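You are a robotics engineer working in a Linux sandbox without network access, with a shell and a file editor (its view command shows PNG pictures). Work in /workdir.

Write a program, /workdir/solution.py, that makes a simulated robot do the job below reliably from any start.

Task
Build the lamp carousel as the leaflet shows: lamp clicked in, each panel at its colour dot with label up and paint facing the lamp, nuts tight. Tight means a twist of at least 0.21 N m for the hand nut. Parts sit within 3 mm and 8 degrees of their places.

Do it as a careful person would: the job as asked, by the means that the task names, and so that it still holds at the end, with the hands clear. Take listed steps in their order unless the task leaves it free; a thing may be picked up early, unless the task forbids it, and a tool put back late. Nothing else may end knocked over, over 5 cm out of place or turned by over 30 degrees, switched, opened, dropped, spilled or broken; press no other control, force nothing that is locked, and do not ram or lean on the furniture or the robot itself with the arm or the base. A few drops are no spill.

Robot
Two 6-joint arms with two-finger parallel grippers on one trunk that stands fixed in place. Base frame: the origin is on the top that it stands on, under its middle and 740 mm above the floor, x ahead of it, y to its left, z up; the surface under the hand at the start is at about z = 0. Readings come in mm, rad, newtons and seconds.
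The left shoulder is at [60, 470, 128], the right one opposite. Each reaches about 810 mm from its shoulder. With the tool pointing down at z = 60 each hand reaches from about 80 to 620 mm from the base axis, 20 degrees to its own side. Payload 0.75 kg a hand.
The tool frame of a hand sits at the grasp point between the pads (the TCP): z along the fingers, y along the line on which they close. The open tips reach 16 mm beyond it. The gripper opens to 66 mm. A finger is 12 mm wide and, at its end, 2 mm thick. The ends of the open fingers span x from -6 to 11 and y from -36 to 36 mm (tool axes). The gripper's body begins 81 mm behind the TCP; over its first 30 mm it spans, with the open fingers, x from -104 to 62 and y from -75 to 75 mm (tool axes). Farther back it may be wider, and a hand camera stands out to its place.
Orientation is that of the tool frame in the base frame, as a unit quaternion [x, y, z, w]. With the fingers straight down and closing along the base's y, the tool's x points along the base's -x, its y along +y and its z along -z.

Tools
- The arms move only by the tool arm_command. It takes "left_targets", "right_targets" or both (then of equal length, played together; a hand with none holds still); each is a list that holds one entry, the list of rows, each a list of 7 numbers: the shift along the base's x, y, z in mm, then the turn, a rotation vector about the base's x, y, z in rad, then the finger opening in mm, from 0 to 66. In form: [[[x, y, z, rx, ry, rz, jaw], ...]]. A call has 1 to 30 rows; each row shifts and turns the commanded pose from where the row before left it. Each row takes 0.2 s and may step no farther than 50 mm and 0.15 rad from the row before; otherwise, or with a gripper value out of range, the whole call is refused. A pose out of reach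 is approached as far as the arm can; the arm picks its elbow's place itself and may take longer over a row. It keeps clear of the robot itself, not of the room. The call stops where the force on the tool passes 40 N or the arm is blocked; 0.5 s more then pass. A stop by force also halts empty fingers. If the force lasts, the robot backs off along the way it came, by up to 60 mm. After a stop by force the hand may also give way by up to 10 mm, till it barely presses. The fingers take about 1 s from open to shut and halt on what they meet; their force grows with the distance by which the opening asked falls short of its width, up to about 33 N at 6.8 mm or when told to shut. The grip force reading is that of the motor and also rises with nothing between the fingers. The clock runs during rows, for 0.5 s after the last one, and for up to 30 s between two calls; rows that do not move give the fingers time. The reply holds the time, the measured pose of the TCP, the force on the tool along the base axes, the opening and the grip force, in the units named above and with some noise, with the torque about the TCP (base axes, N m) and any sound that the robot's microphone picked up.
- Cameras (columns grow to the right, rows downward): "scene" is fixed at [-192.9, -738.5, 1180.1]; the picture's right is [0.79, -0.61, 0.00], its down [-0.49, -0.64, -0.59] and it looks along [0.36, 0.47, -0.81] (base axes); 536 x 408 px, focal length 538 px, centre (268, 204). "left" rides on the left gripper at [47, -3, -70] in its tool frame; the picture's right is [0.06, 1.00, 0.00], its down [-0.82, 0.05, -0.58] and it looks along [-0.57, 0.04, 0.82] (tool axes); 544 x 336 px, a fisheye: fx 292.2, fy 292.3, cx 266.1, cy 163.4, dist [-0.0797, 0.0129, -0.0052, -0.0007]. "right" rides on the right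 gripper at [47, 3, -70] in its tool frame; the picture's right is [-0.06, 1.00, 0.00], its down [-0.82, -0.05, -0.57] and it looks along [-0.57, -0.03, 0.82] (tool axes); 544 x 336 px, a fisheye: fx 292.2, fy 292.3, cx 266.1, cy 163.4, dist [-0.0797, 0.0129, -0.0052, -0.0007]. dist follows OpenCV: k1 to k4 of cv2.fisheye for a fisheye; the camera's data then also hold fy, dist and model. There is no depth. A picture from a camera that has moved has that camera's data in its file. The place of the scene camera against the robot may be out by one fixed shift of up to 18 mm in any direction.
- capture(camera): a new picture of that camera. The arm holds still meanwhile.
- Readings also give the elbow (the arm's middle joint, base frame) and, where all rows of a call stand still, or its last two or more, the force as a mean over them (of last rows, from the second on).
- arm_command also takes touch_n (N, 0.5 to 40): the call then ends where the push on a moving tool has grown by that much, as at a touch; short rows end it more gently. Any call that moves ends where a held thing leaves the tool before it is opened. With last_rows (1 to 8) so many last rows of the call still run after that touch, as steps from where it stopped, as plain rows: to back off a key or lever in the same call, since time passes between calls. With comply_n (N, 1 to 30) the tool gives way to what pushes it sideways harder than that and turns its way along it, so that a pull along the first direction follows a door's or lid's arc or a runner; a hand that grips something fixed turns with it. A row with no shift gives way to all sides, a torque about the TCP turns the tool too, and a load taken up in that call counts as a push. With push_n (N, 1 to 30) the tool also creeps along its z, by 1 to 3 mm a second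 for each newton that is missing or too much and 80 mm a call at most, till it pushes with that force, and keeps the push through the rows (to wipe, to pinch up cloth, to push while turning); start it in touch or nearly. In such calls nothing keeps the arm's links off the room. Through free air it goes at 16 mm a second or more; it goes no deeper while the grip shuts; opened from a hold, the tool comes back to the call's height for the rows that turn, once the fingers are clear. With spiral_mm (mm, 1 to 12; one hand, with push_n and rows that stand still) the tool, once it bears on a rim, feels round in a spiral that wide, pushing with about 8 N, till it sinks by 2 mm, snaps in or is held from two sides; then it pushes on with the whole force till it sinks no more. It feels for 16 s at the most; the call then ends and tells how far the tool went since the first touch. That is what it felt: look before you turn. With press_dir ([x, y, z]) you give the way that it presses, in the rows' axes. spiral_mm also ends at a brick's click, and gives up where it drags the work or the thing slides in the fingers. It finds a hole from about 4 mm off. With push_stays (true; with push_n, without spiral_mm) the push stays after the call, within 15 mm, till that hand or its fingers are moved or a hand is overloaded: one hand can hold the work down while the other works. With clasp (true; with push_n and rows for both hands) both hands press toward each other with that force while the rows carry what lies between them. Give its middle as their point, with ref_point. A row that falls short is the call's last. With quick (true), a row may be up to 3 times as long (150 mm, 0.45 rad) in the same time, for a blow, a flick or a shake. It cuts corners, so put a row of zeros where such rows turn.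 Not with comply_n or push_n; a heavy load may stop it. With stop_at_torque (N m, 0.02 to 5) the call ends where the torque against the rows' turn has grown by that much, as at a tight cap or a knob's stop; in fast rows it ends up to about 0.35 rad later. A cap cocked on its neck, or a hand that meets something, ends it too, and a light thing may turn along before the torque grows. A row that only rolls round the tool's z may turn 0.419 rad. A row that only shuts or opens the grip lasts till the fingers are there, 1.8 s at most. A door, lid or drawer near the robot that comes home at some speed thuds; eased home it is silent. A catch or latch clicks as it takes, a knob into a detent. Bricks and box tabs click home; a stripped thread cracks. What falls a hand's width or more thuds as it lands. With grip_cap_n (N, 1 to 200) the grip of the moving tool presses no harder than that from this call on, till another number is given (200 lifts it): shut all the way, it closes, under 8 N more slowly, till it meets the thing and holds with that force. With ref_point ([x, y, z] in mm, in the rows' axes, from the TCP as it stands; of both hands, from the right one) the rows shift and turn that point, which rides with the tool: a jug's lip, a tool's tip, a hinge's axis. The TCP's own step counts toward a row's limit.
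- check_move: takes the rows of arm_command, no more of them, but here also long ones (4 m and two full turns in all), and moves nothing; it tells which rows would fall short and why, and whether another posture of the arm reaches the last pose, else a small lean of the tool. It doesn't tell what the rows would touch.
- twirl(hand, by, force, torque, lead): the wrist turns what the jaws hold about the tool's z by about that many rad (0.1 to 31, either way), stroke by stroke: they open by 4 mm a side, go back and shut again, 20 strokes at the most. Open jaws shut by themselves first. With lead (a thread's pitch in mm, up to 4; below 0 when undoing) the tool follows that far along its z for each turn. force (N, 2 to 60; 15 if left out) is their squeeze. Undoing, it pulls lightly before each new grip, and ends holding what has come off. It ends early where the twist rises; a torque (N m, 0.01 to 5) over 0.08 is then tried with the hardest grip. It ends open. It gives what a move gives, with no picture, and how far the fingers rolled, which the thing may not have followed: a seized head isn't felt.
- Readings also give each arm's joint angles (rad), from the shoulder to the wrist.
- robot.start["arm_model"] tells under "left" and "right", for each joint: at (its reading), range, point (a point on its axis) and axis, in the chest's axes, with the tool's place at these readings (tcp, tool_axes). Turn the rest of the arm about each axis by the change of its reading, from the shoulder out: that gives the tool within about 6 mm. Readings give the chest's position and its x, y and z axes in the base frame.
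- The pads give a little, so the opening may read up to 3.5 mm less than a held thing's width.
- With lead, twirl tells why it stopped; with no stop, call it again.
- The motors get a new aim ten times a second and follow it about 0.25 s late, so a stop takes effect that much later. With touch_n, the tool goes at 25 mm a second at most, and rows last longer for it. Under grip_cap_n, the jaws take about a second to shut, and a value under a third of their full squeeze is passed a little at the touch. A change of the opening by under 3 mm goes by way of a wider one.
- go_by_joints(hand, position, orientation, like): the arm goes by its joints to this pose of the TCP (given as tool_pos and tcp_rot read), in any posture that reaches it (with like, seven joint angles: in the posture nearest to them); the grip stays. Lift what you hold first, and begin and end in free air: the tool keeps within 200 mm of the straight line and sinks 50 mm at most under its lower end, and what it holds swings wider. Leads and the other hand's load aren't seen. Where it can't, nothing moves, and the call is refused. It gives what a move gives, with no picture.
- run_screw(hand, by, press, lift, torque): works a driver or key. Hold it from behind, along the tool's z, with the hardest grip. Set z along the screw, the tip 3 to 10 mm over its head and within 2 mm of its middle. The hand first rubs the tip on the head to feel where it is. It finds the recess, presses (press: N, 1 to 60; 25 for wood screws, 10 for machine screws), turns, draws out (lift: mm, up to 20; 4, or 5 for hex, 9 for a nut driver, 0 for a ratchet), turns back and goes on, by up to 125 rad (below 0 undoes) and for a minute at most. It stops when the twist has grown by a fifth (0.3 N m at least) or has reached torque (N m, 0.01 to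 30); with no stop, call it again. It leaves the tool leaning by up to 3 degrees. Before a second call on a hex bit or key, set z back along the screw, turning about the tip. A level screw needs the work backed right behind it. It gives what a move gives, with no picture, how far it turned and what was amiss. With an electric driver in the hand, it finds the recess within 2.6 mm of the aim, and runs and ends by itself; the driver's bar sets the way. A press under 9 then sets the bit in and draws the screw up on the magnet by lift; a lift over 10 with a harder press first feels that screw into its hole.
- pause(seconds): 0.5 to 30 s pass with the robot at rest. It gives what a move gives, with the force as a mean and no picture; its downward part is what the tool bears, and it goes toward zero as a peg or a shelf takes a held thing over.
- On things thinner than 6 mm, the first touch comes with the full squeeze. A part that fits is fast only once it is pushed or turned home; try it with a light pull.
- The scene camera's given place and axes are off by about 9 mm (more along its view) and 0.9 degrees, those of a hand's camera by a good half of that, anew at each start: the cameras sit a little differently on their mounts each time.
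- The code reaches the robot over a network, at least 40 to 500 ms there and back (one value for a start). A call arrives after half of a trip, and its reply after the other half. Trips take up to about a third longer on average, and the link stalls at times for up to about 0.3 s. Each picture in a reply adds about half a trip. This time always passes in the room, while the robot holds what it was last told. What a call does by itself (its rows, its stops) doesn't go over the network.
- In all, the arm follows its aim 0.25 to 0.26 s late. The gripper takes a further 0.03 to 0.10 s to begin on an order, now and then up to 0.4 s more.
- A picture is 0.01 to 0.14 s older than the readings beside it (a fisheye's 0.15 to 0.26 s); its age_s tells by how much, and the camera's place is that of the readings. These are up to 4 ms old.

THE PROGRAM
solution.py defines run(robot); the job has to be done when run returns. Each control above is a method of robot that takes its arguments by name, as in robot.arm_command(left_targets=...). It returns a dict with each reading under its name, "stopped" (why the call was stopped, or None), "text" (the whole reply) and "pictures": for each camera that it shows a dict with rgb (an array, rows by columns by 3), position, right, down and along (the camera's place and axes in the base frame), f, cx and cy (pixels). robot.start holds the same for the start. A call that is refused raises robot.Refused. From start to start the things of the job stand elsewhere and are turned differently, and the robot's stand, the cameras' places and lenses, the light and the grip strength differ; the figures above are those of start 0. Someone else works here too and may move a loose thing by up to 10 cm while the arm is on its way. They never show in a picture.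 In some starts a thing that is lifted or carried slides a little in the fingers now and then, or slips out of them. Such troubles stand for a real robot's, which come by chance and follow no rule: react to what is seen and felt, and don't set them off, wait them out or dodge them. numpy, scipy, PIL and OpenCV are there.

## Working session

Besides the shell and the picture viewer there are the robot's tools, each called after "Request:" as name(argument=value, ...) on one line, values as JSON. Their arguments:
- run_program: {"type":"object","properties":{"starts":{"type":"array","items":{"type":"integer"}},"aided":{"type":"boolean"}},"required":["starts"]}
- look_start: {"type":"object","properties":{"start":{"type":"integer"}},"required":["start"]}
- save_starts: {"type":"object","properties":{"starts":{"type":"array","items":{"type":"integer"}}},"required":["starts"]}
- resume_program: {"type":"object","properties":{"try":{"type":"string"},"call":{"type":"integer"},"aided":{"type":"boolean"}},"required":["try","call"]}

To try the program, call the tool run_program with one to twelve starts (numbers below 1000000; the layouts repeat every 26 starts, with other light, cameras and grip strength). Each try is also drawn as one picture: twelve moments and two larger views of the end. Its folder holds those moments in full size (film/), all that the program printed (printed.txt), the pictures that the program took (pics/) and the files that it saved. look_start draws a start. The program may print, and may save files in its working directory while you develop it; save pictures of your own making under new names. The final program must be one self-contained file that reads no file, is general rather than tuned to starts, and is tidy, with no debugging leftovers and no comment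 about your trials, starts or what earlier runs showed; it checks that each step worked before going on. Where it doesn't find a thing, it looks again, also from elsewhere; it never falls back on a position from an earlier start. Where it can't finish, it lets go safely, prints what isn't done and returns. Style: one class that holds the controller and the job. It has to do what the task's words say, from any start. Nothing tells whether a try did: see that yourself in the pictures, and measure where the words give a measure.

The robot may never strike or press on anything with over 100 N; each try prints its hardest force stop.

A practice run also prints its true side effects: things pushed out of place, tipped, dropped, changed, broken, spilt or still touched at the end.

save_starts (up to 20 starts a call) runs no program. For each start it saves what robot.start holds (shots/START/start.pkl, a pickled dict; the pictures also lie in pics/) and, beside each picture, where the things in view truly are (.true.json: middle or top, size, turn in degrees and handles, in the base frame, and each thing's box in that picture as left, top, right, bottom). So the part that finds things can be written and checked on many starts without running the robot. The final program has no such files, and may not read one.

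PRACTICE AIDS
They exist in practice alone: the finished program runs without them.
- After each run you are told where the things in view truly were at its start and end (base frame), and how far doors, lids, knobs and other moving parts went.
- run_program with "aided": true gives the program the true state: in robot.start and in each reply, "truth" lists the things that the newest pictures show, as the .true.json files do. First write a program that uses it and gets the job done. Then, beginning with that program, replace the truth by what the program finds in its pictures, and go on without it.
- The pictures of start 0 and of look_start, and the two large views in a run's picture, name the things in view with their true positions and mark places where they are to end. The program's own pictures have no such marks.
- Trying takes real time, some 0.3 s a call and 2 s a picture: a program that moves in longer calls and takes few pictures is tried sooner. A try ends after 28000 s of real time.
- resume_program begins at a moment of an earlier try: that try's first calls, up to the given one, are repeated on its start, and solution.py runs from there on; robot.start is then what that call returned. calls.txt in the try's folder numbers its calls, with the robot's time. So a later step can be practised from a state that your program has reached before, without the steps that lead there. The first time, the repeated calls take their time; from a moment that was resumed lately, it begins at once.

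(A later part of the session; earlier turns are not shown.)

```bash
cd /workdir; sed -n 231,430p src/e_hands.py
```

```text
        self.travel(arm, goal(seat.gates[0] + 13))
        self.look_over(arm, seat, [arm])
        if seat.parent is None:
            self.lower(arm, local, seat, 12, 0)
            return local
        for gate, end in zip(seat.gates, [height + 8 for height in seat.gates[1:]] + [0]):
            for attempt, feeler in enumerate(FEELERS):
                aim(gate, 2 if attempt == 0 else int(attempt % 3 == 2))
                aimed = local @ shift(*feeler, 0)
                self.settle(arm, apply(self.frame(seat.parent) @ aimed, (gate + 3) * Z), thing.local[:3, 3], 0.45)
                passed = self.lower(arm, aimed, seat, gate, end)
                if self.bites(arm) if thing.kind == "nut" else passed and (end or self.is_down(arm, aimed, seat)):
                    break
                self.loosen(thing, self.play(arm, 0.7, 0.2, 0.01, 0.003))
                self.slide(arm, (gate + 6 - self.height_over(thing, seat)) * Z, thing.local[:3, 3], free=False)
            else:
                raise RuntimeError(f"the {thing.name} doesn't go in")
        return local

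    def height_over(self, thing, seat):
        return (inverse(seat.local) @ self.relative(thing, seat.parent))[2, 3]

    def lower(self, arm, local, seat, gate, end):
        """Lets a part down past a gate, in steps so short that it only leans where it catches. Tells whether it got down."""
        thing = arm.held
        for height in [level for level in (gate - 3, gate - 8, gate - 17, gate - 45, gate - 85) if level > end + 2] + [end]:
            lever = 0.7 * (gate - height) * Z
            point = apply(thing.local, lever)
            for _ in range(2):
                self.slide(arm, apply(self.frame(seat.parent) @ local, lever + height * Z) - apply(self.frame(arm), point), point, 6, False)
                self.note("lower", height, to_twist(inverse(local) @ self.relative(thing, seat.parent)) * np.repeat([1, 1 / DEG], 3), self.reply[arm.name + "_contact_force"])
                if self.height_over(thing, seat) < height + {0: seat.near, gate - 3: 5}.get(height, 3):
                    break
            else:
                return False
        return True

    def is_down(self, arm, local, seat):
        """Looks whether a part has truly gone down, and not just slid up in the fingers, and helps it on."""
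        for _ in range(3):
            self.loosen(arm.held, self.play(arm, 0.7, 0.2, 0.005, 0.003))
            self.look_over(arm, seat, (arm, self.other(arm)))
            self.note("down?", to_twist(inverse(local) @ self.relative(arm.held, seat.parent)) * np.repeat([1, 1 / DEG], 3))
            if self.height_over(arm.held, seat) < seat.near:
                return True
            if not self.lower(arm, local, seat, 0, 0):
                break
        return False

    def release(self, arm, seat, local):
        """Lets go of a part. A panel is first held loosely until it has come to rest."""
        thing = arm.held
        if thing.kind == "panel":
            self.set_jaw(arm, LOOSELY)
            self.send(arm, [arm.command] * 6, free=False)
        self.set_jaw(arm, min(arm.hold.opening, arm.hold.width + 10))
        arm.held, thing.seat = None, seat
        self.assume(thing, seat.parent, local, (0.6, 0.6, 0.6, 0.01, 0.02, 0.015) if seat.parent else (2, 2, 0.02, 1e-4, 1e-4, 0.2 if thing.kind == "nut" else 0.03))
        self.slide(arm, -35 * self.frame(arm)[:3, 2], PINCH)

    def leans(self, panel):
        """Tells whether a panel leans in its slot, from pictures that show it nearly edge-on."""
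        slot, scores = self.frame(self.base) @ panel.seat.local, np.zeros(len(STANCES))
        edges = apply(slot, lattice([0], (-25, 25), (60, 90, 118)))

        def liking(eye):
            way = unit(apply(inverse(slot), eye) - 80 * Z)
            return 0.15 * (way[0] > 0) - 2 * abs(abs(way[0]) - 0.3) - abs(way[2] - 0.55) - hidden(eye, edges, solids).mean()

        def suppose(stance):
            self.assume(panel, self.base, panel.seat.local @ stance, (0.4, 0.6, 0.3, 0.003, 0.003, 0.008))

        for _ in range(4):
            solids = self.solids((panel, self.left, self.right), cameras=True)
            shot = self.look_at(apply(slot, 55 * Z), 170, 280, liking)
            for k, stance in enumerate(STANCES if self.see(shot, self.base, 0.45) else ()):
                suppose(stance)
                if found := self.match(shot, panel):
                    scores[k] += (found.fits - 0.5) @ found.edges[:, 2] / 120 - 0.2 * found.surprise
            self.note("STANCE", panel.name, scores.round(1), "way", unit(apply(inverse(slot), self.camera_of(shot)[:3, 3]) - 80 * Z))
            if scores.max() > max(np.median(scores) + 10, 0):
                break
        suppose(STANCES[scores.argmax()])
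        self.real(panel)
        return scores[0] <= max(4, *scores[1:])

    def stand_upright(self, panel):
        """Nudges a panel that leans with loosely closed fingers, until it stands upright."""
        for _ in range(4):
            if not self.leans(panel):
                return
            move = self.plan(panel, panel.seat)
            self.note("STRAIGHTEN", panel.name, move.arm.name, round(move.merit, 3), "lean", round(np.arccos(-move.grip[2, 2] * 0.99999) / DEG))
            if move.merit <= 0:
                break
            self.park(self.other(move.arm))
            self.approach(panel, move)
            self.set_jaw(move.arm, LOOSELY)
            self.settle(move.arm, apply(self.frame(self.base) @ panel.seat.local @ move.grip, PINCH), PINCH, 0.8)
            move.arm.held = panel
            self.release(move.arm, panel.seat, panel.seat.local)
        print(f"The {panel.name} may still lean in its slot.")

    # ------------------------------------------------------------ screwing

    def roll(self, arm, angle, down=0.0, lead=0.0):
        """Turns a hand about its own axis while it goes down and its joints' aims change by lead. Returns the wrist's twist."""
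        start, shares = chain(arm.name, solve_joints(arm.name, arm.command)[0] + lead)[-1], np.linspace(0, 1, 2 + int(abs(angle) / 0.144))[1:]
        self.send(arm, start @ shift(0, 0, down * shares) @ spin(2, angle * shares), free=False)
        self.note("roll", round(angle, 2), "T", self.reply[arm.name + "_torque"], "F", self.reply[arm.name + "_contact_force"], "w", arm.opening, "lag6", round(solve_joints(arm.name, arm.command)[0][5] - arm.joints[5], 3), "nut in tool", [apply(self.relative(each, arm), 11 * Z).round(1) for each in self.named("nut") if length(self.relative(each, arm)[:3, 3]) < 50])
        return -arm.command[:3, 2] @ self.reply[arm.name + "_torque"]

    def wrist_range(self, arm, limit):
        """The angles between which a hand that stands over the carousel can roll freely."""
        angles, now = np.linspace(-limit - 0.2, limit + 0.2, 25), np.clip(arm.joints[5], -limit, limit)
        room = self.room(arm, arm.joints + np.outer(angles - arm.joints[5], np.eye(6)[5]), self.solids((arm, arm.held, *self.family(self.base))))
        ends = angles[(room < 8) | (abs(angles) > limit + 0.1)]
        return max(ends[ends < now], default=now - 0.2) + 0.2, min(ends[ends > now], default=now + 0.2) - 0.2

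    def bites(self, arm):
        """Gives a nut that rests on its rod a first turn, and tries with a light pull whether the thread holds it."""
        arm.held.turned = min(2.6, self.wrist_range(arm, 2.75)[1] - arm.joints[5])
        self.roll(arm, arm.held.turned, 2.5)
        pressing, height = arm.command, self.frame(arm)[2, 3]
        self.slide(arm, 5 * Z, PINCH, free=False)
        self.note("PULL", round(self.frame(arm)[2, 3] - height, 1), self.reply[arm.name + "_contact_force"])
        if self.frame(arm)[2, 3] < height + 0.7:
            self.send(arm, [pressing @ shift(0, 0, -2.5)], free=False)
            return True
        self.roll(arm, -arm.held.turned)
        return False

    def regrip(self, arm, nut, wrist, force):
        """Lets go of a nut on its rod, turns the wrist back to an angle and grips the nut again."""
        self.set_jaw(arm, 38)
        lean = length(self.frame(arm)[:2, 2])
        over_ring = apply(self.frame(arm), 16 * Z)[2] - 35 * lean - RING_TOP
        if over_ring < 3.5:
            self.slide(arm, (6 - over_ring) * Z, SPINDLE, free=False)
            nut.eased = 0
        self.roll(arm, wrist - arm.joints[5], 0, nut.eased)
        nut.eased = 0
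        self.loosen(nut, spread(0, 0, 0.2, 0, 0, 0.15))
        self.loosen(self.base, 0.1 * SHIFTED)
        self.locate(arm, nut)
        for _ in range(2):
            miss = apply(self.frame(nut), (11 + 12 * lean) * Z) - apply(self.frame(arm), SPINDLE)
            if length(miss * (1, 1, 0.8)) > 1.8:
                self.slide(arm, miss, SPINDLE)
        self.shut_on(arm, nut, force)

    def turn_nut(self, arm, nut, angle):
        """Turns a nut with the big joints at ease, so that they give way to any side. Returns the twist."""
        lead = (solve_joints(arm.name, arm.command)[0] - arm.joints - trailing(arm.name, arm.joints)[0]) * (1, 1, 1, 0, 0, 0)
        twist = self.roll(arm, angle, LEAD * angle * (nut.turned < RUN_DOWN), -lead)
        nut.eased += lead
        nut.turned += angle
        nut.local = nut.local @ spin(2, -angle)
        nut.local[2, 3] = THREAD_START - LEAD * min(nut.turned, RUN_DOWN)
        return twist

    def tighten(self, arm, nut, limit, twists):
        """Turns a nut on in short steps, but not so far that it works out of the fingers. Tells whether it is tight."""
        start = self.relative(nut, arm)[:2, 3]
        while arm.joints[5] < limit and length(self.relative(nut, arm)[:2, 3] - start) < 2.5 and arm.opening > arm.hold.width - 0.7:
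            twists.append(self.turn_nut(arm, nut, 0.25) - np.median(self.idling))
            self.note("TWISTS", np.round(twists, 2), "grip", self.reply[arm.name + "_gripper_force"])
            if twists[-1] > 1.6 * TIGHT or sum(np.array(twists) > 1.1 * TIGHT) > 3:
                return True
        return False

    def screw_down(self, nut, move):
        """Runs a nut down with a light grip, then turns it on in short steps with the hardest one until it is tight."""
        away = length(self.relative(nut, move.arm)[:3, 3]) > 40
        move = self.plan(nut, nut.seat) if away else move
        arm = move.arm
        self.park(self.other(arm))
        if away:
            self.approach(nut, move)
        (low, high), nut.eased = self.wrist_range(arm, 2.15), 0
        if high - low < 1:
            raise RuntimeError("the hand has no room to turn the nut")
        while nut.turned < RUN_DOWN - 0.5:
            angle = min(high - low, RUN_DOWN - 0.3 - nut.turned)
            self.regrip(arm, nut, np.clip(-angle / 2, low, high - angle), 20)
            self.idling.append(self.turn_nut(arm, nut, angle))
        twists = [0]
        for _ in range(6):
            self.regrip(arm, nut, np.clip(-1.2, low, high - 1), 200)
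            if self.tighten(arm, nut, high, twists):
                break
        self.set_jaw(arm, 38)
        self.slide(arm, -35 * self.frame(arm)[:3, 2], PINCH)
        if max(twists) < 1.1 * TIGHT:
            raise RuntimeError("the nut doesn't get tight")
        self.loosen(nut, spread(0, 0, 0.2, 0, 0, 0.2))
        self.locate(arm, nut)
        self.real(nut)
```

```bash
cd /workdir; cat src/g_fallen.py
```

```text
    # ------------------------------------------------------------ finding a part that has fallen

    def traces(self, shot, thing):
        """For each pixel: whether it shows the part's tint or paint, the grain there, and how far the view is free."""
        camera, tints, own = self.camera_of(shot), tints_of(shot.rgb), TINT_OF[thing.kind]
        rows, columns = np.indices(shot.free.shape)[:, 1::3, 1::3]
        points = apply(camera, pixel_rays(shot.lens, np.c_[columns.ravel(), rows.ravel()]))

        def depth(tints_that_count):
            skip = [each for each in self.things if TINT_OF[each.kind] not in tints_that_count]
            holders = copies(self.base.local @ list(SLOTS.values()), HOLDER) * ("black" in tints_that_count)
            found = sight(camera[:3, 3], points, ROBOT_SOLIDS + holders + self.solids((thing, shot.arm, *skip), cameras=True), 2)
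            return cv2.resize(np.minimum(found, 1e4).reshape(rows.shape), shot.free.shape[::-1], interpolation=cv2.INTER_NEAREST)

        explained = np.dstack([depth((own, "motley")), depth(("red", "amber", "blue", "motley"))]) < 1e4
        likeness_of_both = np.dstack([likeness(tints, own), paint_likeness(tints, thing.name)])
        grain = sum(gradient(plane, 1.0) ** 2 for plane in cv2.split(shot.rgb))
        grain = cv2.GaussianBlur(np.dstack([grain.real, grain.imag]) / (abs(grain) + 1)[..., None], (0, 0), 1.5)
        signs = np.dstack([np.minimum(2 * likeness_of_both - 1, np.where(explained, 0.05, 1)), grain])
        return np.dstack([signs * shot.free[..., None], depth(TINT_OF.values())]).astype(np.float32)

    def likely_poses(self, shots, thing, place):
        """The few poses near a place in which a part best explains what the pictures show and nothing else accounts for."""
        views, flat = [(shot.lens, self.camera_of(shot), self.traces(shot, thing)) for shot in shots], thing.kind == "panel"
        others, middle = ROBOT_SOLIDS + self.solids((thing, self.left, self.right), cameras=True), shift(0, 0, MIDDLE[thing.kind])
        skin, normals, halo = surface_points(placed(inverse(middle), SOLIDS[thing.kind]), self.rng)
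        probes, cuts = np.vstack([skin, halo, PANEL_BORDER if flat else skin[::2]]), np.cumsum([len(skin), len(halo)])
        painted, mirror = flat & (normals[:, 0] < -0.5) & (skin[:, 2] < 40), flat & (normals[:, 0] > 0.5)

        def signs(points):
            for lens, camera, maps in views:
                local = apply(inverse(camera), points).astype(np.float32)
                pixels = project(lens, local)
                found = sample(maps, pixels)
                yield camera[:3, 3], pixels, found[..., :4] * (length(local) < found[..., 4] + 6)[..., None]

        def score(frames):
            points, outward, total = apply(frames, probes), normals @ np.swapaxes(frames[:, :3, :3], 1, 2), 0
            for eye, pixels, found in signs(points):
                way, (on, around, border) = unit(eye - frames[:, :3, 3]), np.split(found, cuts, 1)
                front = np.maximum(outward @ way[:, :, None], 0)[..., 0]
                # The back of a panel is a mirror, and only pale where it shows the ceiling.
                trust = np.where(mirror, np.clip(0.15 + 2 * front * outward[..., 2] - way[:, 2:], 0.05, 0.5), 1)
                spill = np.maximum(around[..., :1 + flat].max(2), 0).mean(1, keepdims=True)
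                total += 4 * (front * (np.where(painted, 1.5 * on[..., 1], on[..., 0]) * trust - 0.6 * spill)).mean(1)
                if flat:
                    along = unit(np.roll(pixels[:, cuts[1]:], -1, 1) - pixels[:, cuts[1]:]) @ (1, -1j)
                    total -= 2 * (border[..., 2:] @ (1, 1j) * along ** 2).real.mean(1)
            afloat, far = abs(clearance(points[:, cuts[1]:], 0, others, 12) - 2), length(frames[:, :2, 3] - place[:2])
            return total / len(views) - 0.04 * np.maximum(afloat - 3, 0) - 0.003 * np.clip(far - 90, 0, 100)

        spots = place * (1, 1, 0) + self.rng.uniform(-1, 1, (300, 300, 3)) ** (1, 1, 2) * (240, 240, 140)
        promise = np.maximum(1 + sum(found[..., 0] + flat * (found[..., 1] + (found[..., 1] != 0)) for _, _, found in signs(spots)), 0.05)
        promise = (promise ** 2 * np.exp(-(length((spots - place)[..., :2]) / 150) ** 2)).ravel()
        turns = Rotation.random(4000, self.rng).as_matrix()
        turns[::2] = (spin(2, self.rng.uniform(-np.pi, np.pi, 2000)) @ spin(1, self.rng.integers(4, size=2000) * np.pi / 2))[:, :3, :3]
        frames = pose(turns, self.rng.choice(spots.reshape(-1, 3), 4000, p=promise / promise.sum())) @ pose(place=-0.8 * self.rng.choice(skin, 4000))
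        frames[:, 2, 3] -= np.minimum(apply(frames, skin)[..., 2].min(1), 0)
        return [frame @ inverse(middle) for frame in climb(score, frames, skin, self.rng)]

    def views_of(self, thing, point, count, near, far):
        """Pictures of a point from different sides."""
        shots, ways, solids = [], [], self.solids((thing, self.left, self.right), cameras=True)

        def liking(eye):
            way = unit(eye - point)
            return min([0.7, *(length(way - other) for other in ways)]) + 0.8 * way[2] - hidden(eye, point[None], solids)[0]

        for _ in range(count):
            shots.append(self.look_at(point, near, far, liking))
            ways.append(unit(self.camera_of(shots[-1])[:3, 3] - point))
            for each in self.things:
                if each.kind in ("base", "panel rack", "lamp rack"):
                    self.see(shots[-1], each)
        return shots

    def best_fit(self, shots, thing, start):
        """Lays a part's edges on some pictures without changing what is believed. Returns the share that fits, and the pose."""
        believed = self.things + [self.left.camera, self.right.camera]
        before = self.cov.copy(), thing.parent, [each.local for each in believed], [arm.errors.copy() for arm in self.arms.values()]
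        self.assume(thing, None, start, np.zeros(6))
        self.loosen(thing, tumbled(thing.kind, 4, 0.05))
        self.confirm(shots, thing)
        matches = [found for shot in self.review(shots) if (found := self.match(shot, thing))]
        frame, share = thing.local, sum(found.fits.sum() for found in matches) / (20 + sum(len(found.fits) + 5 for found in matches))
        self.cov, thing.parent = before[:2]
        for each, local in zip(believed, before[2]):
            each.local = local
        for arm, errors in zip(self.arms.values(), before[3]):
            arm.errors = errors
        self.note("fit", round(share, 2), apply(frame, MIDDLE[thing.kind] * Z).round(), round(tilt(frame) / DEG), "gap", self.gaps_under(thing, frame).round(1))
        return share, frame

    def ranked_fits(self, shots, thing, starts):
        """The poses that a part's edges lead to from these, the best first. It can't be where a like part is."""
        middle, fits = MIDDLE[thing.kind] * Z, [self.best_fit(shots, thing, start) for start in starts]
        others = [apply(self.frame(each), middle) for each in self.things if each.kind == thing.kind and each is not thing]
        return [frame for share, frame in sorted(fits, key=lambda fit: -fit[0])
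                if share > 0.45 and all(length(apply(frame, middle) - other) > 12 for other in others)]

    def hunt(self, shots, thing, place):
        """Looks round a place for a part that may lie in any way. Tells whether it was found."""
        shots[:0] = self.views_of(thing, place * (1, 1, 0) + 30 * Z, 4, 280, 380)
        parent, local, middle = thing.parent, thing.local, MIDDLE[thing.kind] * Z
        for frame in self.ranked_fits(shots, thing, [self.frame(thing), *self.likely_poses(shots, thing, place)]):
            self.assume(thing, None, frame, np.zeros(6))
            self.loosen(thing, tumbled(thing.kind, 3, 0.04))
            if not self.confirm(shots, thing):
                continue
            close = self.views_of(thing, apply(thing.local, middle), 3, 150, 230)
            if thing.kind in SQUAT:
                starts = [thing.local, *pose(place=apply(thing.local, middle)) @ ATTITUDES @ pose(place=-middle)]
                self.assume(thing, None, [*self.ranked_fits(close, thing, starts), thing.local][0], np.zeros(6))
            self.loosen(thing, tumbled(thing.kind, 2, 0.03))
            if not self.confirm(close, thing):
                continue
            ends = np.outer((0, 2), middle)
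            if parent and (length(apply(thing.local, ends) - apply(self.frame(parent) @ local, ends)) < (3, 7)).all():
                self.attach(thing, parent)
            else:
                self.accept_fallen(close, thing)
            return True
        self.assume(thing, parent, local, (1, 1, 1, 0.01, 0.01, 0.01))
        return False

    def accept_fallen(self, shots, thing):
        """Settles which way round a fallen part lies, that it doesn't reach into the table, and how far it has to be lifted."""
        self.tell_ends(shots, thing)
        self.loosen(thing, tumbled(thing.kind, 1, 0.01))
        self.confirm(shots, thing)
        skin, up = surface_points(SOLIDS[thing.kind], self.rng, 600)[0], thing.local[2, :3]
        lowest = skin[(skin @ up).argmin()]
        height, slopes = apply(thing.local, lowest)[2], np.r_[up, np.cross(lowest, up)]
        if height < 3:
            self.constrain(thing, None, slopes * (0.5 - height) / (slopes @ slopes), slopes, 0.7)
        gaps = self.gaps_under(thing, shift(0, 0, np.arange(30, 150, 10)) @ thing.local)
        thing.seat = seat_on(None, thing.local, 30 + 10 * np.argmax(gaps > 4), slack=8)
        self.note("FALLEN", thing.name, apply(thing.local, MIDDLE[thing.kind] * Z).round(1), "z axis", thing.local[:3, 2], "x axis", thing.local[:3, 0], "low", round(height, 1), "gate", thing.seat.gates)
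        self.real(thing)

    def gaps_under(self, thing, frames):
        """How far a part at these poses would be from the table and the other things."""
        points = surface_points(SOLIDS[thing.kind], self.rng, 300)[0]
        return clearance(apply(frames, points), 0.6, self.solids((thing, self.left, self.right)))

    def turn_over(self, thing, flip):
        slopes, thing.local = adjoint(inverse(flip)), thing.local @ flip
        self.cov[thing.index] = slopes @ self.cov[thing.index]
        self.cov[:, thing.index] = self.cov[:, thing.index] @ slopes.T

    def tell_face(self, shots, panel):
        """Turns a panel so that its paint is where the pictures show it. Tells whether they do."""
        flips, scores = flips_about(MIDDLE["panel"]), []
        for frame in self.frame(panel) @ np.vstack([flips, flips @ spin(2, np.pi)]):
            facing_it = [shot for shot in shots if unit(apply(inverse(frame), self.camera_of(shot)[:3, 3]) - 60 * Z)[0] < -0.25]
            tints = self.tints_at(facing_it, apply(frame, lattice([-1.5], (-16, -8, 8, 16), (9, 35, 85, 111))), -0.5)
            rows = paint_likeness(tints.T, panel.name).reshape(4, 4).mean(0)
            scores.append(min(rows[0], rows[1:3].max()) - rows[3])
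        self.note("face", panel.name, np.array(scores))
        self.turn_over(panel, flips[np.argmax(scores) % 2] @ spin(2, np.argmax(scores) // 2 * np.pi))
        return max(scores) > 0.4

    def tell_ends(self, shots, thing, margin=0.0):
        """Turns a part end for end if its outline, or how it rests, fits better so by the margin. Tells whether that could be seen."""
        if thing.kind == "panel" and not self.tell_face(shots, thing):
            return False
        flips = flips_about(PAINT_TOP / 2 if thing.kind == "panel" else MIDDLE[thing.kind])
        frames, scores = self.frame(thing) @ flips, np.array([margin, 0])
        for k in range(2):
            matches = [found for shot in self.review(shots) if (found := self.match(shot, thing, tumbled(thing.kind, 1, 0.01)))]
            scores[k] += sum((found.fits - 0.5).sum() for found in matches) / 100
            if thing.kind == "panel":
                tints = self.tints_at(shots, apply(frames[k], lattice([-1.5], range(-20, 21, 5), (104, 110, 116))), -0.5)
                scores[k] += np.mean((likeness(tints.T, "pale") - 0.5 * likeness(tints.T, "mat")) * (tints[:, 0] != 0))
            self.turn_over(thing, flips[1])
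        self.note("ends by edges", scores, "gaps", self.gaps_under(thing, frames))
        if thing.kind in SQUAT:
            scores -= 0.04 * abs(self.gaps_under(thing, frames))
        self.turn_over(thing, flips[np.argmax(frames[:, 2, 2] if thing.kind in EITHER_WAY_UP else scores)])
        return True

    # ------------------------------------------------------------ setting a fallen part right

    def rescue(self, thing, seat):
        """The best grip of any kind on a part as it lies. It should leave the top free for a hand that reaches the seat."""
        moves, solids = [], self.solids((thing, self.left, self.right))
        for arm, hold in product(self.arms.values(), any_holds(thing.kind)):
            tools = self.frame(thing) @ hold.grips
            lever = apply(hold.grips, PINCH)[:, 2] - MIDDLE[thing.kind]
            merit = self.merit(arm, tools @ shift(0, 0, -thing.seat.slack), thing.seat.gates[0], min(hold.opening, hold.width + 12), solids)
            merit *= tools[:, 2, 2] ** 2 * np.exp(-(lever / 60) ** 2) * np.where(lever > 10, 0.4, 1)
            merit *= 1 if self.seat_merit(self.other(arm), thing, seat).max() > 0 else 0.4
            moves.append(Record(merit=merit.max(), arm=arm, hold=hold, grip=hold.grips[merit.argmax()], seat=None))
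        return max(moves, key=lambda move: move.merit)

    def check_paint(self, arm):
        """Holds up a panel that had fallen, and has the other hand look where its paint and its label are."""
        thing, side = arm.held, np.sign(SHOULDER[arm.name][1])
        tools = shift(290, side * 60, 300) @ pointing(-side * self.rng.uniform(0.5, 2, 200), self.rng.uniform(0, 1.3, 200)) @ spin(2, self.rng.uniform(-3, 3, 200))
        for attempt in range(4):
            backs = (tools @ thing.local)[:, :3, 0] * (1 if attempt < 2 else -1)
            merit = self.merit(arm, tools, 0, arm.opening, self.solids((thing, self.left, self.right)))
            self.park(self.other(arm))
            self.travel(arm, tools[np.argmax(np.maximum(merit, 0) * np.maximum(backs @ (0.3, side, -0.3), 0))])
            self.check_load(arm, self.snap(arm))
            middle, face = apply(self.frame(thing), 60 * Z), self.frame(thing)[:3, 0] * (-1 if attempt < 2 else 1)
            shot = self.look_at(middle, 220, 330, lambda eye: unit(eye - middle) @ face + self.rng.uniform(0, 0.1))
            self.see(shot, thing, 0.5, tumbled("panel", 4, 0.05))
            if self.tell_ends([shot], thing, 0.5):
                self.move.grip, self.move.seat = inverse(thing.local), None
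                return
        raise RuntimeError(f"the paint of the {thing.name} doesn't show")

    def hand_over(self, giver, seats):
        """Has the other hand take a part by a grip that serves one of the seats, or else by one that frees its top."""
        thing, taker, usual = giver.held, self.other(giver), HOLDS[giver.held.kind]
        if thing.kind in EITHER_WAY_UP and thing.kind != "ring" and apply(inverse(thing.local), PINCH)[2] > MIDDLE[thing.kind]:
            self.turn_over(thing, flips_about(MIDDLE[thing.kind])[1])
        worth = np.max([self.seat_merit(taker, thing, seat).max(0) * (0.4 if k else 1) for k, seat in enumerate(seats)], 0)
        offers = [(usual, turn @ grip, value) for turn in usual.turns for grip, value in zip(usual.grips, worth) if value > 0]
        offers += [(hold, grip, 1e-3 if hold.width == usual.width else 3e-4) for hold in any_holds(thing.kind)
                   for grip in hold.grips if apply(grip, PINCH)[2] < MIDDLE[thing.kind] + 5]
        holds, options, worth = (np.array(column) for column in zip(*offers))
        gaps = hand_gaps(thing.local @ options, usual.opening, hand_solids(giver.opening) + finger_solids(giver.opening))
        worth *= np.clip((gaps - 3) / 12, 0, 1) * self.rng.uniform(0.7, 1, len(worth))
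        best = np.argsort(-worth)[:min(60, np.count_nonzero(worth))]
        if not len(best):
            raise RuntimeError(f"the other hand has no room to take the {thing.name}")
        holds, options, worth = holds[best], options[best], worth[best]

        def liking(tools):
            """The taking hand's camera sees best with the table behind the part."""
            return worth * (1.1 - (tools @ taker.camera.local)[..., 2, 2]) ** 2

        x, y, z, yaw, lean, roll = self.rng.uniform((220, -70, 260, 0.3, 0, -3), (400, 70, 380, 2.6, 1.6, 3), (600, 6)).T
        stands = shift(x, y, z) @ pointing(-np.sign(SHOULDER[giver.name][1]) * yaw, lean) @ spin(2, roll)
        solids = self.solids((thing, self.left, self.right))
        ease = self.merit(giver, stands, 0, giver.opening, solids)
        stands, ease = stands[np.argsort(-ease)[:150]], -np.sort(-ease)[:150]
        tools = (stands @ thing.local)[:, None] @ options
        promise = ease * (self.merit(taker, tools, 0, usual.opening, []) * liking(tools)).max(1)
        self.park(taker)
        for stand in stands[np.argsort(-promise)[:4]]:
            if self.travel(giver, stand, optional=True):
                self.check_load(giver, self.snap(giver))
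                tools = self.frame(thing) @ options
                merit = self.merit(taker, tools, 0, usual.opening, self.solids((thing, taker))) * liking(tools)
                self.note("HANDOVER", np.sort(promise)[-1].round(3), merit.max().round(3), "usual" if holds[merit.argmax()] is usual else "free", "giver", stand[:3, 2], "taker", tools[merit.argmax(), :3, 2])
                if merit.max() > 0:
                    move = Record(arm=taker, hold=holds[merit.argmax()], grip=options[merit.argmax()], seat=None)
                    self.approach(thing, move)
                    self.shut_on(taker, thing, move.hold.force)
                    self.set_jaw(giver, giver.hold.opening)
                    giver.held, self.move = None, move
                    self.grasped(taker, thing)
                    self.slide(giver, -HOVER * self.frame(giver)[:3, 2], PINCH)
                    self.check_load(taker, self.snap(taker))
                    self.park(giver)
                    return
        raise RuntimeError(f"the hands can't pass the {thing.name}")

    def lay_down(self, arm):
        """Lowers whatever a hand holds, in any grip, until it is on a free spot of the table, and lets go."""
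        thing, yaws = arm.held, np.arange(8) * np.pi / 4
        depth = max(16, apply(thing.local, surface_points(SOLIDS[thing.kind], self.rng, 300)[0])[:, 2].max())
        tools = np.vstack([spot.local @ shift(0, 0, depth + 30) @ pointing(yaws, 0) for spot in self.free_spots(thing)])
        merit = self.merit(arm, tools, 0, 66, self.solids((thing, arm))) * self.gaps_under(thing, shift(0, 0, -10) @ tools @ thing.local).clip(0)
        self.travel(arm, tools[merit.argmax()])
        self.slide(arm, -30 * Z, PINCH, 6, False)
        self.set_jaw(arm, arm.hold.opening)
        self.lose(arm)
        self.slide(arm, 35 * Z, PINCH)

    def lose(self, arm):
        """A part has left a hand. Until it is found, the best guess is that it is back where it came from."""
        thing, arm.held = arm.held, None
        self.fell_at = apply(self.frame(thing), MIDDLE[thing.kind] * Z)
        self.assume(thing, thing.seat.parent, thing.seat.local, (1, 1, 1, 0.01, 0.01, 0.01))
```

```bash
cd /workdir; cat src/d_core.py
```

```text
class Builder:
    """Keeps track of the arms and the parts, moves the arms, and does the job."""

    def __init__(self, robot):
        self.robot, self.rng = robot, np.random.default_rng(0)
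        self.cov, self.things, self.arms = np.zeros((0, 0)), [], {}
        self.walls, self.base, self.stand, self.move, self.reply = UNSEEN_WALLS, None, None, None, robot.start
        self.clicked, self.fell_at, self.unseen, self.idling, self.misfits, self.to_do = False, None, 0, [], [], list(STEPS)
        for side in SHOULDER:
            tool = self.tool_reading(robot.start, side)
            joints = solve_joints(side, tool)[0]
            arm = self.arms[side] = Record(
                kind="hand", name=side, index=self.new_states(ARM_SIGMA), errors=np.zeros(24), joints=joints, command=tool,
                in_step=False, lag=np.zeros(6), opening=robot.start[side + "_width"], jaw=66.0, held=None, hold=None, mat=MAT,
                mount=inverse(tool) @ self.camera_reading(robot.start["pictures"][side]))
            arm.camera = Record(kind="camera", parent=arm, local=arm.mount, index=self.new_states(MOUNT_SIGMA))
        self.left, self.right = self.arms.values()

    # ------------------------------------------------------------ what is believed

    def new_states(self, sigma):
        count = len(self.cov)
        self.cov = np.pad(self.cov, (0, len(sigma)))
        self.cov[count:, count:] = np.diag(np.square(sigma))
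        return slice(count, len(self.cov))

    def add(self, kind, local, sigma, parent=None, name=None):
        thing = Record(kind=kind, name=name or kind, parent=parent, local=local, index=self.new_states(sigma))
        self.things.append(thing)
        return thing

    def assume(self, thing, parent, local, sigma):
        """Forgets what was known of a thing's pose and gives it a new one."""
        thing.parent, thing.local = parent, local
        self.cov[thing.index] = self.cov[:, thing.index] = 0
        self.loosen(thing, spread(*sigma))

    def loosen(self, thing, doubt):
        self.cov[thing.index, thing.index] += doubt

    def attach(self, thing, parent):
        """Lets a thing ride with another one from now on."""
        frame, slopes = self.frame(thing), self.relative_slopes(thing, parent)
        thing.parent, thing.local = parent, inverse(self.frame(parent)) @ frame
        self.cov[thing.index] = slopes @ self.cov
        self.cov[:, thing.index] = self.cov @ slopes.T

    def frame(self, thing):
        if thing is None:
            return np.eye(4)
        if thing.kind == "hand":
            return chain(thing.name, thing.joints, thing.errors)[-1]
        return self.frame(thing.parent) @ thing.local

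    def relative(self, thing, other):
        return inverse(self.frame(other)) @ self.frame(thing)

    def slopes(self, thing):
        """How each error in the filter twists a thing, in the robot's base frame."""
        if thing is None:
            return np.zeros((6, len(self.cov)))
        if thing.kind == "hand":
            frames, out = chain(thing.name, thing.joints, thing.errors), self.slopes(None)
            out[:, thing.index] = np.hstack([adjoint(frames[0]), joint_twists(frames), adjoint(frames[2])[:, :3],
                                             adjoint(frames[3])[:, :3], adjoint(frames[7])])
            return out
        out = self.slopes(thing.parent)
        out[:, thing.index] += adjoint(self.frame(thing))
        return out

    def relative_slopes(self, thing, other):
        return adjoint(inverse(self.frame(thing))) @ (self.slopes(thing) - self.slopes(other))

    def doubt(self, thing, other):
        """The covariance of a thing's pose against another's, in the thing's axes."""
        slopes = self.relative_slopes(thing, other)
        out = slopes @ self.cov @ slopes.T
        return (out + out.T) / 2 + np.diag(np.repeat([0.1, 0.001], 3) ** 2)

    def correct(self, thing, other, twist, news):
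        """Takes in a finding, with information news, that has moved a thing by this twist against another."""
        prior, goal = self.doubt(thing, other), self.relative(thing, other) @ from_twist(twist)
        gain = np.linalg.solve(prior, self.relative_slopes(thing, other) @ self.cov).T
        for share in (1, 0.7):
            change = gain @ to_twist(inverse(self.relative(thing, other)) @ goal) * share
            for arm in self.arms.values():
                arm.errors = arm.errors + change[arm.index]
            for each in self.things + [self.left.camera, self.right.camera]:
                each.local = each.local @ from_twist(change[each.index])
            if length(twist[3:]) < 0.01:
                break
        self.cov -= gain @ (prior - np.linalg.inv(np.linalg.inv(prior) + news)) @ gain.T
        self.cov = (self.cov + self.cov.T) / 2

    def constrain(self, thing, other, twist, slopes, sigma):
        """Takes in that these measures of a thing's twist against another should come out as those of the twist given."""
        weighted = np.atleast_2d(slopes) / np.reshape(sigma, (-1, 1))
        news = weighted.T @ weighted
        self.correct(thing, other, np.linalg.solve(np.linalg.inv(self.doubt(thing, other)) + news, news @ twist), news)

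    def solids(self, skip=(), cameras=False):
        """Everything that takes up room, in the base frame; for cameras, everything that hides something."""
        out = [] if cameras else ROBOT_SOLIDS + self.walls
        for thing in self.things:
            if not any(thing is each for each in skip):
                out += placed(self.frame(thing), SOLIDS[thing.kind])
        for arm in self.arms.values():
            if not any(arm is each for each in skip):
                frames = chain(arm.name, arm.joints, arm.errors)
                out += placed(frames[7], hand_solids(arm.opening) + finger_solids(arm.opening)) + placed(frames[3], [drum(48, -40, 340)])
        return out

    # ------------------------------------------------------------ seeing

    @staticmethod
    def camera_reading(picture):
        axes = np.array([picture["right"], picture["down"], picture["along"]]).T
        return pose(Rotation.from_matrix(axes).as_matrix(), picture["position"])

    def snap(self, arm):
        """A picture from a hand's camera, with the fingers masked."""
        picture = self.robot.capture(camera=arm.name)["pictures"][arm.name]
        arm.joints = solve_joints(arm.name, self.camera_reading(picture) @ inverse(arm.mount))[0]
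        return self.prepare(arm, picture)

    def prepare(self, arm, picture):
        arm.mat = mat_colour(picture["rgb"], arm.mat)
        shot = develop(picture, arm.mat)
        shot.arm, shot.joints = arm, [each.joints for each in self.arms.values()]
        if arm.held is None and arm.opening > 15:
            self.see(shot, arm, 0.6)
        shot.free &= ~self.finger_mask(shot, arm.opening)
        if arm.opening > 60:
            arm.window = Record(lens=picture, free=shot.free)
        return shot

    def finger_mask(self, shot, opening):
        mask, back = np.zeros(shot.free.shape, np.uint8), inverse(shot.arm.camera.local)
        for side in (-1, 1):
            corners = np.array([(-28, 7.2, -55), (-11.3, 2.5, -9.5), (-2, 0, 16), (7.8, 0, 16), (7.8, 1.9, 16), (13.4, 14.1, -12), (17.5, 23.3, -33)])
            outline = project(shot.lens, apply(back, (corners + opening / 2 * Y) * (1, side, 1)))
            border = shot.lens["cx"] + side * 400
            cv2.fillPoly(mask, [np.round(np.vstack([outline, (border, outline[-1, 1] - 28), (border, 500)])).astype(np.int32)], 1)
        return cv2.dilate(mask, np.ones((9, 9), np.uint8)) > 0

    def visible_edges(self, thing, camera, others):
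        """The edges of a thing that a camera at this pose would have in its line of sight."""
        frame = self.frame(thing)
        eye = apply(inverse(frame), camera[:3, 3])
        edges = EDGES[thing.kind](eye)
        own = hidden(eye, edges[:, :3], SOLIDS[thing.kind], -2.2)
        return edges[~(own | hidden(camera[:3, 3], apply(frame, edges[:, :3]), others, 0.8))]

    def match(self, shot, thing, slack=0):
        """The best match of a thing's edges in a picture, or None if too little of it is in view."""
        camera = shot.arm.camera
        frame, prior = self.relative(thing, camera), self.doubt(thing, camera) + slack
        if thing.kind == "hand":
            edges = finger_edges(thing.opening)
        else:
            edges = self.visible_edges(thing, self.frame(camera), self.solids((thing, shot.arm), cameras=True))
        edges = edges[in_view(shot, project(shot.lens, apply(frame, edges[:, :3])))]
        if len(edges) < 12:
            return None
        tries = [fine_match(shot, edges, frame, prior, twist, (3, 2, 2)) for twist in rough_matches(shot, edges, frame, prior, self.rng)]
        best = max(tries, key=lambda found: found.score)
        best.edges = edges
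        return best

    def see(self, shot, thing, least=0.5, slack=None):
        """Corrects the filter by a thing in a picture, allowing for the slack if it fits much better so.

        Tells whether it was found, or None if too little of it is in view.
        """
        found = self.match(shot, thing)
        if found is None:
            return None
        if slack is not None and (found.share < 0.7 or found.surprise > 14):
            wider = self.match(shot, thing, slack)
            if wider.share > least + 0.05 and wider.surprise < 16 and wider.score > found.score + 7:
                self.loosen(thing, slack)
                found = wider
        if found.share < least or found.surprise > 30:
            return False if len(found.edges) > 25 else None
        self.correct(thing, shot.arm.camera, found.twist, found.news)
        return True

    # ------------------------------------------------------------ moving

    @staticmethod
    def tool_reading(reply, side):
        return pose(Rotation.from_quat(reply[side + "_tcp_rot"]).as_matrix(), reply[side + "_tool_pos"])

    def read(self, reply):
        self.reply = reply
        self.clicked |= any(sound in str(reply.get("heard")) for sound in ("snap", "click"))
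        for arm in self.arms.values():
            arm.opening = reply[arm.name + "_width"]
            self.set_joints(arm, solve_joints(arm.name, self.tool_reading(reply, arm.name))[0])

    def set_joints(self, arm, joints):
        """The farther an arm has moved, the less is known of its remaining error."""
        travel, arm.joints = length((joints - arm.joints) * (1.5, 1.5, 1, 1, 1, 0.4)), joints
        if travel > 0.004:
            keep, drift = np.exp(-0.02 - travel / 0.6), slice(arm.index.start + DRIFT.start, arm.index.stop)
            arm.errors[DRIFT] *= keep
            self.cov[drift] *= keep
            self.cov[:, drift] *= keep
            self.cov[drift, drift] += np.diag(ARM_SIGMA[DRIFT] ** 2) * (1 - keep ** 2)

    def send(self, arm, commands, free=True, **options):
        """Commands a hand through these poses. In free air the outcome teaches how the joints lag."""
        rows = []
        for command in commands:
            last = rows[-1] if rows else arm.command
            twist = to_twist(inverse(last) @ within_reach(arm.name, command))
            count = 1 + int(max(length(twist[:3]) / 48, length(twist[3:]) / 0.145))
            rows += [last @ from_twist(twist * (k + 1) / count) for k in range(count)]
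        for first in range(0, len(rows), 30):
            path, steps = [arm.command], []
            for row in rows[first:first + 30]:
                # The robot adds up rounded steps, so the same is done here.
                way = (row - path[-1])[:3, 3].round(1)
                turn = Rotation.from_matrix(row[:3, :3] @ path[-1][:3, :3].T).as_rotvec(degrees=True).round(2) * DEG
                path.append(pose(Rotation.from_rotvec(turn).as_matrix() @ path[-1][:3, :3], path[-1][:3, 3] + way))
                steps.append([*way.tolist(), *turn.tolist(), arm.jaw])
            before, arm.command = arm.joints, path[-1]
            self.read(self.robot.arm_command(**{arm.name + "_targets": [steps]}, **options))
            if self.reply["stopped"] or any("out of reach" in key for key in self.reply):
                self.lose_commands()
                if arm.held and "left the tool" in str(self.reply["stopped"]):
                    self.lose(arm)
                raise RuntimeError(f"the {arm.name} arm stopped: {self.reply['stopped'] or 'out of reach'}")
            self.learn_lag(arm, before, solve_joints(arm.name, np.array(path))[0], np.array(steps)[:, 3:6].any(), free)

    def learn_lag(self, arm, joints, aims, turned, free):
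        """Each joint trails its aim by its sag and its friction; what that doesn't explain is kept for the next short move."""
        sag, friction = trailing(arm.name, aims)
        arm.lag = arm.lag * (0 if turned else 0.83)
        for rest, width in zip(aims[1:] - sag[1:] - arm.lag, friction[1:]):
            joints = np.clip(joints, rest - width, rest + width)
        arm.lag += 0.6 * free * (joints - arm.joints)

    def lose_commands(self):
        """After a stop the robot's commands are the poses that it measured then, which are only roughly known."""
        for arm in self.arms.values():
            arm.command, arm.in_step = chain(arm.name, arm.joints + 0.5 * trailing(arm.name, arm.joints)[0])[-1], False

    def regain_command(self, arm):
        """Gives the robot its command as a whole pose, so that it is known again. The hand has to be in free air."""
        try:
            self.read(self.robot.go_by_joints(hand=arm.name, position=arm.command[:3, 3].tolist(),
                                              orientation=Rotation.from_matrix(arm.command[:3, :3]).as_quat().tolist()))
        except self.robot.Refused:
            return
        arm.in_step = not self.reply["stopped"]

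    def slide(self, arm, way, point=(0, 0, 0), pace=12.0, free=True):
        """Shifts a point of the tool frame along a straight line."""
        count = max(2, int(np.ceil(length(way) / pace)))
        self.trace(arm, np.outer(np.arange(1, count + 1) / count, way), point, free)

    def trace(self, arm, offsets, point, free):
        """Leads a point of the tool frame through these offsets, without turning, making up for the joints' friction."""
        command, joints, commands = arm.command, arm.joints, []
        for target in apply(self.frame(arm), point) + offsets:
            frames = chain(arm.name, joints, arm.errors)
            place, twists = apply(frames[-1], point), joint_twists(frames)
            effect = twists[:3] + np.cross(twists[3:].T, place).T
            step, (sag, friction) = target - place, trailing(arm.name, joints)
            for _ in range(2):
                command = pose(place=step) @ command
                aims = solve_joints(arm.name, pose(place=np.vstack([np.zeros(3), 0.01 * np.eye(3)])) @ command)[0]
                rest, slope = aims[0] - sag - 0.83 * arm.lag - joints, (aims[1:] - aims[0]).T / 0.01
                step = np.zeros(3)
                for _ in range(60):
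                    lead = rest + slope @ step
                    change = lead - np.clip(lead, -friction, friction)
                    miss = target - place - effect @ change
                    if miss @ miss < 0.1 ** 2:
                        break
                    step = np.clip(step + 0.7 * miss, -20, 20)
            command, joints = pose(place=step) @ command, joints + change
            commands.append(command)
        self.send(arm, commands + [command], free)

    def push(self, arm, way, pace=3.0):
        """Shifts only the command, so that the arm presses with about a newton for each mm that it can't follow."""
        count = max(1, int(np.ceil(length(way) / pace)))
        self.send(arm, [pose(place=way * (k + 1) / count) @ arm.command for k in range(count)], free=False)

    def settle(self, arm, goal, point=(0, 0, 0), within=0.5, tries=5):
        """Brings a point of the tool frame to a place. The height counts less."""
        for _ in range(tries):
            miss = goal - apply(self.frame(arm), point)
            if length(miss * (1, 1, 0.3)) < within:
                break
            self.slide(arm, miss, point)
            if length(miss) > 6.5 and (goal - apply(self.frame(arm), point)) @ miss > 0.85 * miss @ miss:
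                raise RuntimeError(f"something is in the way of the {arm.name} hand")

    def set_jaw(self, arm, jaw, force=200):
        arm.jaw = float(np.clip(jaw, 0, 66))
        self.send(arm, [arm.command], free=False, grip_cap_n=force)

    def joints_for(self, arm, tools):
        """The joint readings at which the hand truly has these poses, and how far from its limits the arm is then."""
        guess = tools
        for _ in range(3):
            joints = solve_joints(arm.name, guess)[0]
            guess = tools @ inverse(chain(arm.name, joints, arm.errors)[-1]) @ chain(arm.name, joints)[-1]
        joints, stretch = solve_joints(arm.name, guess)
        return joints, np.minimum(stretch - 4, 100 * np.minimum(joints - JOINT_LOW, JOINT_HIGH - joints).min(-1))

    def room(self, arm, joints, solids, opening=None, load=None):
        """The least gap between a hand, with its forearm and the balls that it carries, and the solids."""
        opening = max(arm.jaw, arm.opening * bool(arm.held)) if opening is None else opening
        own = np.vstack([finger_balls(opening), balls(hand_solids(opening))] + ([] if load is None else [load]))
        frames = chain(arm.name, joints, arm.errors)
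        centres = np.concatenate([apply(frames[7], own[:, :3]), apply(frames[3], np.outer((150, 200, 250, 300), Z))], -2)
        return clearance(centres, np.r_[own[:, 3], [45] * 4], solids)

    def travel(self, arm, tool, optional=False):
        """Takes a hand to a pose through free air, around whatever is in the way. Tells whether there was a way."""
        if not arm.in_step and self.room(arm, arm.joints, self.solids((arm, arm.held))) > 15:
            self.regain_command(arm)
        goal, margin = self.joints_for(arm, tool)
        path = self.route(arm, arm.joints, goal) if margin > -3 else None
        if path is None:
            if optional:
                return False
            self.misfits.append((arm.name, tool))
            raise RuntimeError(f"the {arm.name} arm has no free way")
        steps = []
        for a, b in zip(path, path[1:]):
            fine = np.linspace(a, b, 60)
            tools = chain(arm.name, fine)[-1]
            turns = Rotation.from_matrix(tools[1:, :3, :3] @ np.swapaxes(tools[:-1, :3, :3], 1, 2)).magnitude()
            effort = np.r_[0, np.cumsum(np.maximum(length(np.diff(tools[:, :3, 3], axis=0)) / 30, turns / 0.1))] + np.arange(60) * 1e-6
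            count = int(effort[-1]) + 3
            done = np.cumsum(np.minimum(1, (np.minimum(np.arange(count), np.arange(count)[::-1]) + 1) / 2.5))
            leg = np.interp(done / done[-1] * effort[-1], effort, np.linspace(0, 1, 60))[:, None] * (b - a) + a
            sag, friction = trailing(arm.name, leg)
            steps.append(leg + sag + friction * np.clip((b - a) / 0.004, -1, 1))
        self.send(arm, chain(arm.name, np.vstack(steps + [steps[-1][-1:]]))[-1])
        return True

    def route(self, arm, start, goal):
        """A chain of free straight legs in joint space, found by growing a tree of legs from each end."""
        solids = self.solids((arm, arm.held))
        load = balls(placed(arm.held.local, SOLIDS[arm.held.kind])) if arm.held else None
        ends, weights = np.array([start, goal]), np.array([550, 500, 400, 250, 250, 90])
        end_tools, end_room = chain(arm.name, ends, arm.errors)[-1], self.room(arm, ends, solids, load=load)

        def free_share(a, b):
            """How much of a leg keeps the margin, which is narrower near the ends."""
            shares = np.linspace(0, 1, int(length((a - b) * weights) / 9) + 3)[1:]
            for part in np.array_split(shares, 1 + len(shares) // 16):
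                joints = a + part[:, None] * (b - a)
                tools = chain(arm.name, joints, arm.errors)[-1]
                away = length((tools[:, None, :3, 3] - end_tools[:, :3, 3]) * (1, 1, 0.15))
                need = np.minimum(margin, (end_room - 1.5 + margin / 130 * away).min(1))
                clear = (self.room(arm, joints, solids, load=load) > need) & (steepness(tools) > -0.1)
                if not clear.all():
                    return max(part[clear.argmin()] - 2 * shares[0], 0)
            return 1

        def grow(tree, target):
            path = min(tree, key=lambda each: length((each[-1] - target) * weights))
            share = free_share(path[-1], target)
            if share > 0:
                path = path + [path[-1] + share * (target - path[-1])]
                tree.append(path)
            return path, share

        def shortened(path):
            for k in range(len(path) - 2, 0, -1):
                if free_share(path[k - 1], path[k + 1]) == 1:
                    del path[k]
            return path

        for margin, count in ((22, 80), (12, 160), (6, 400)):
            if free_share(start, goal) == 1:
                return ends
            trees = [[start]], [[goal]]
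            for k, target in enumerate(self.waypoints(arm, ends, count)):
                path = grow(trees[k % 2], target)[0]
                rest, share = grow(trees[1 - k % 2], path[-1])
                if share == 1:
                    path = shortened(shortened(path + rest[-2::-1]))
                    return path[::-1] if k % 2 else path
        return None

    def waypoints(self, arm, ends, count):
        """Postures to try on the way: above and behind each of the two ends in turn, then random ones."""
        lifts = [shift(0, 0, up) @ chain(arm.name, ends)[-1] @ shift(0, 0, -back) for up, back in ((30, 0), (70, 0), (120, 0), (0, 60), (170, 0))]
        share, size = np.clip(self.rng.uniform(-0.7, 1.7, (count, 1)), 0, 1), self.rng.uniform(0.2, 1, (count, 1))
        tools = chain(arm.name, ends[0] + share * (ends[1] - ends[0]))[-1]
        inward = unit((SHOULDER[arm.name] - tools[:, :3, 3]) * (1, 1, 0))
        offsets = size * (self.rng.normal(size=(count, 3)) * 70 + 190 * Z + inward * self.rng.uniform(-40, 200, (count, 1)))
        joints = solve_joints(arm.name, np.vstack([*lifts, pose(place=offsets) @ tools]))[0]
        joints[-count:] += size * self.rng.normal(size=(count, 6)) * (0, 0, 0, 0.2, 0.25, 0.3)
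        return np.clip(joints, np.maximum(JOINT_LOW, (-9, -9, 0.55, -9, -9, -9)), JOINT_HIGH)
```

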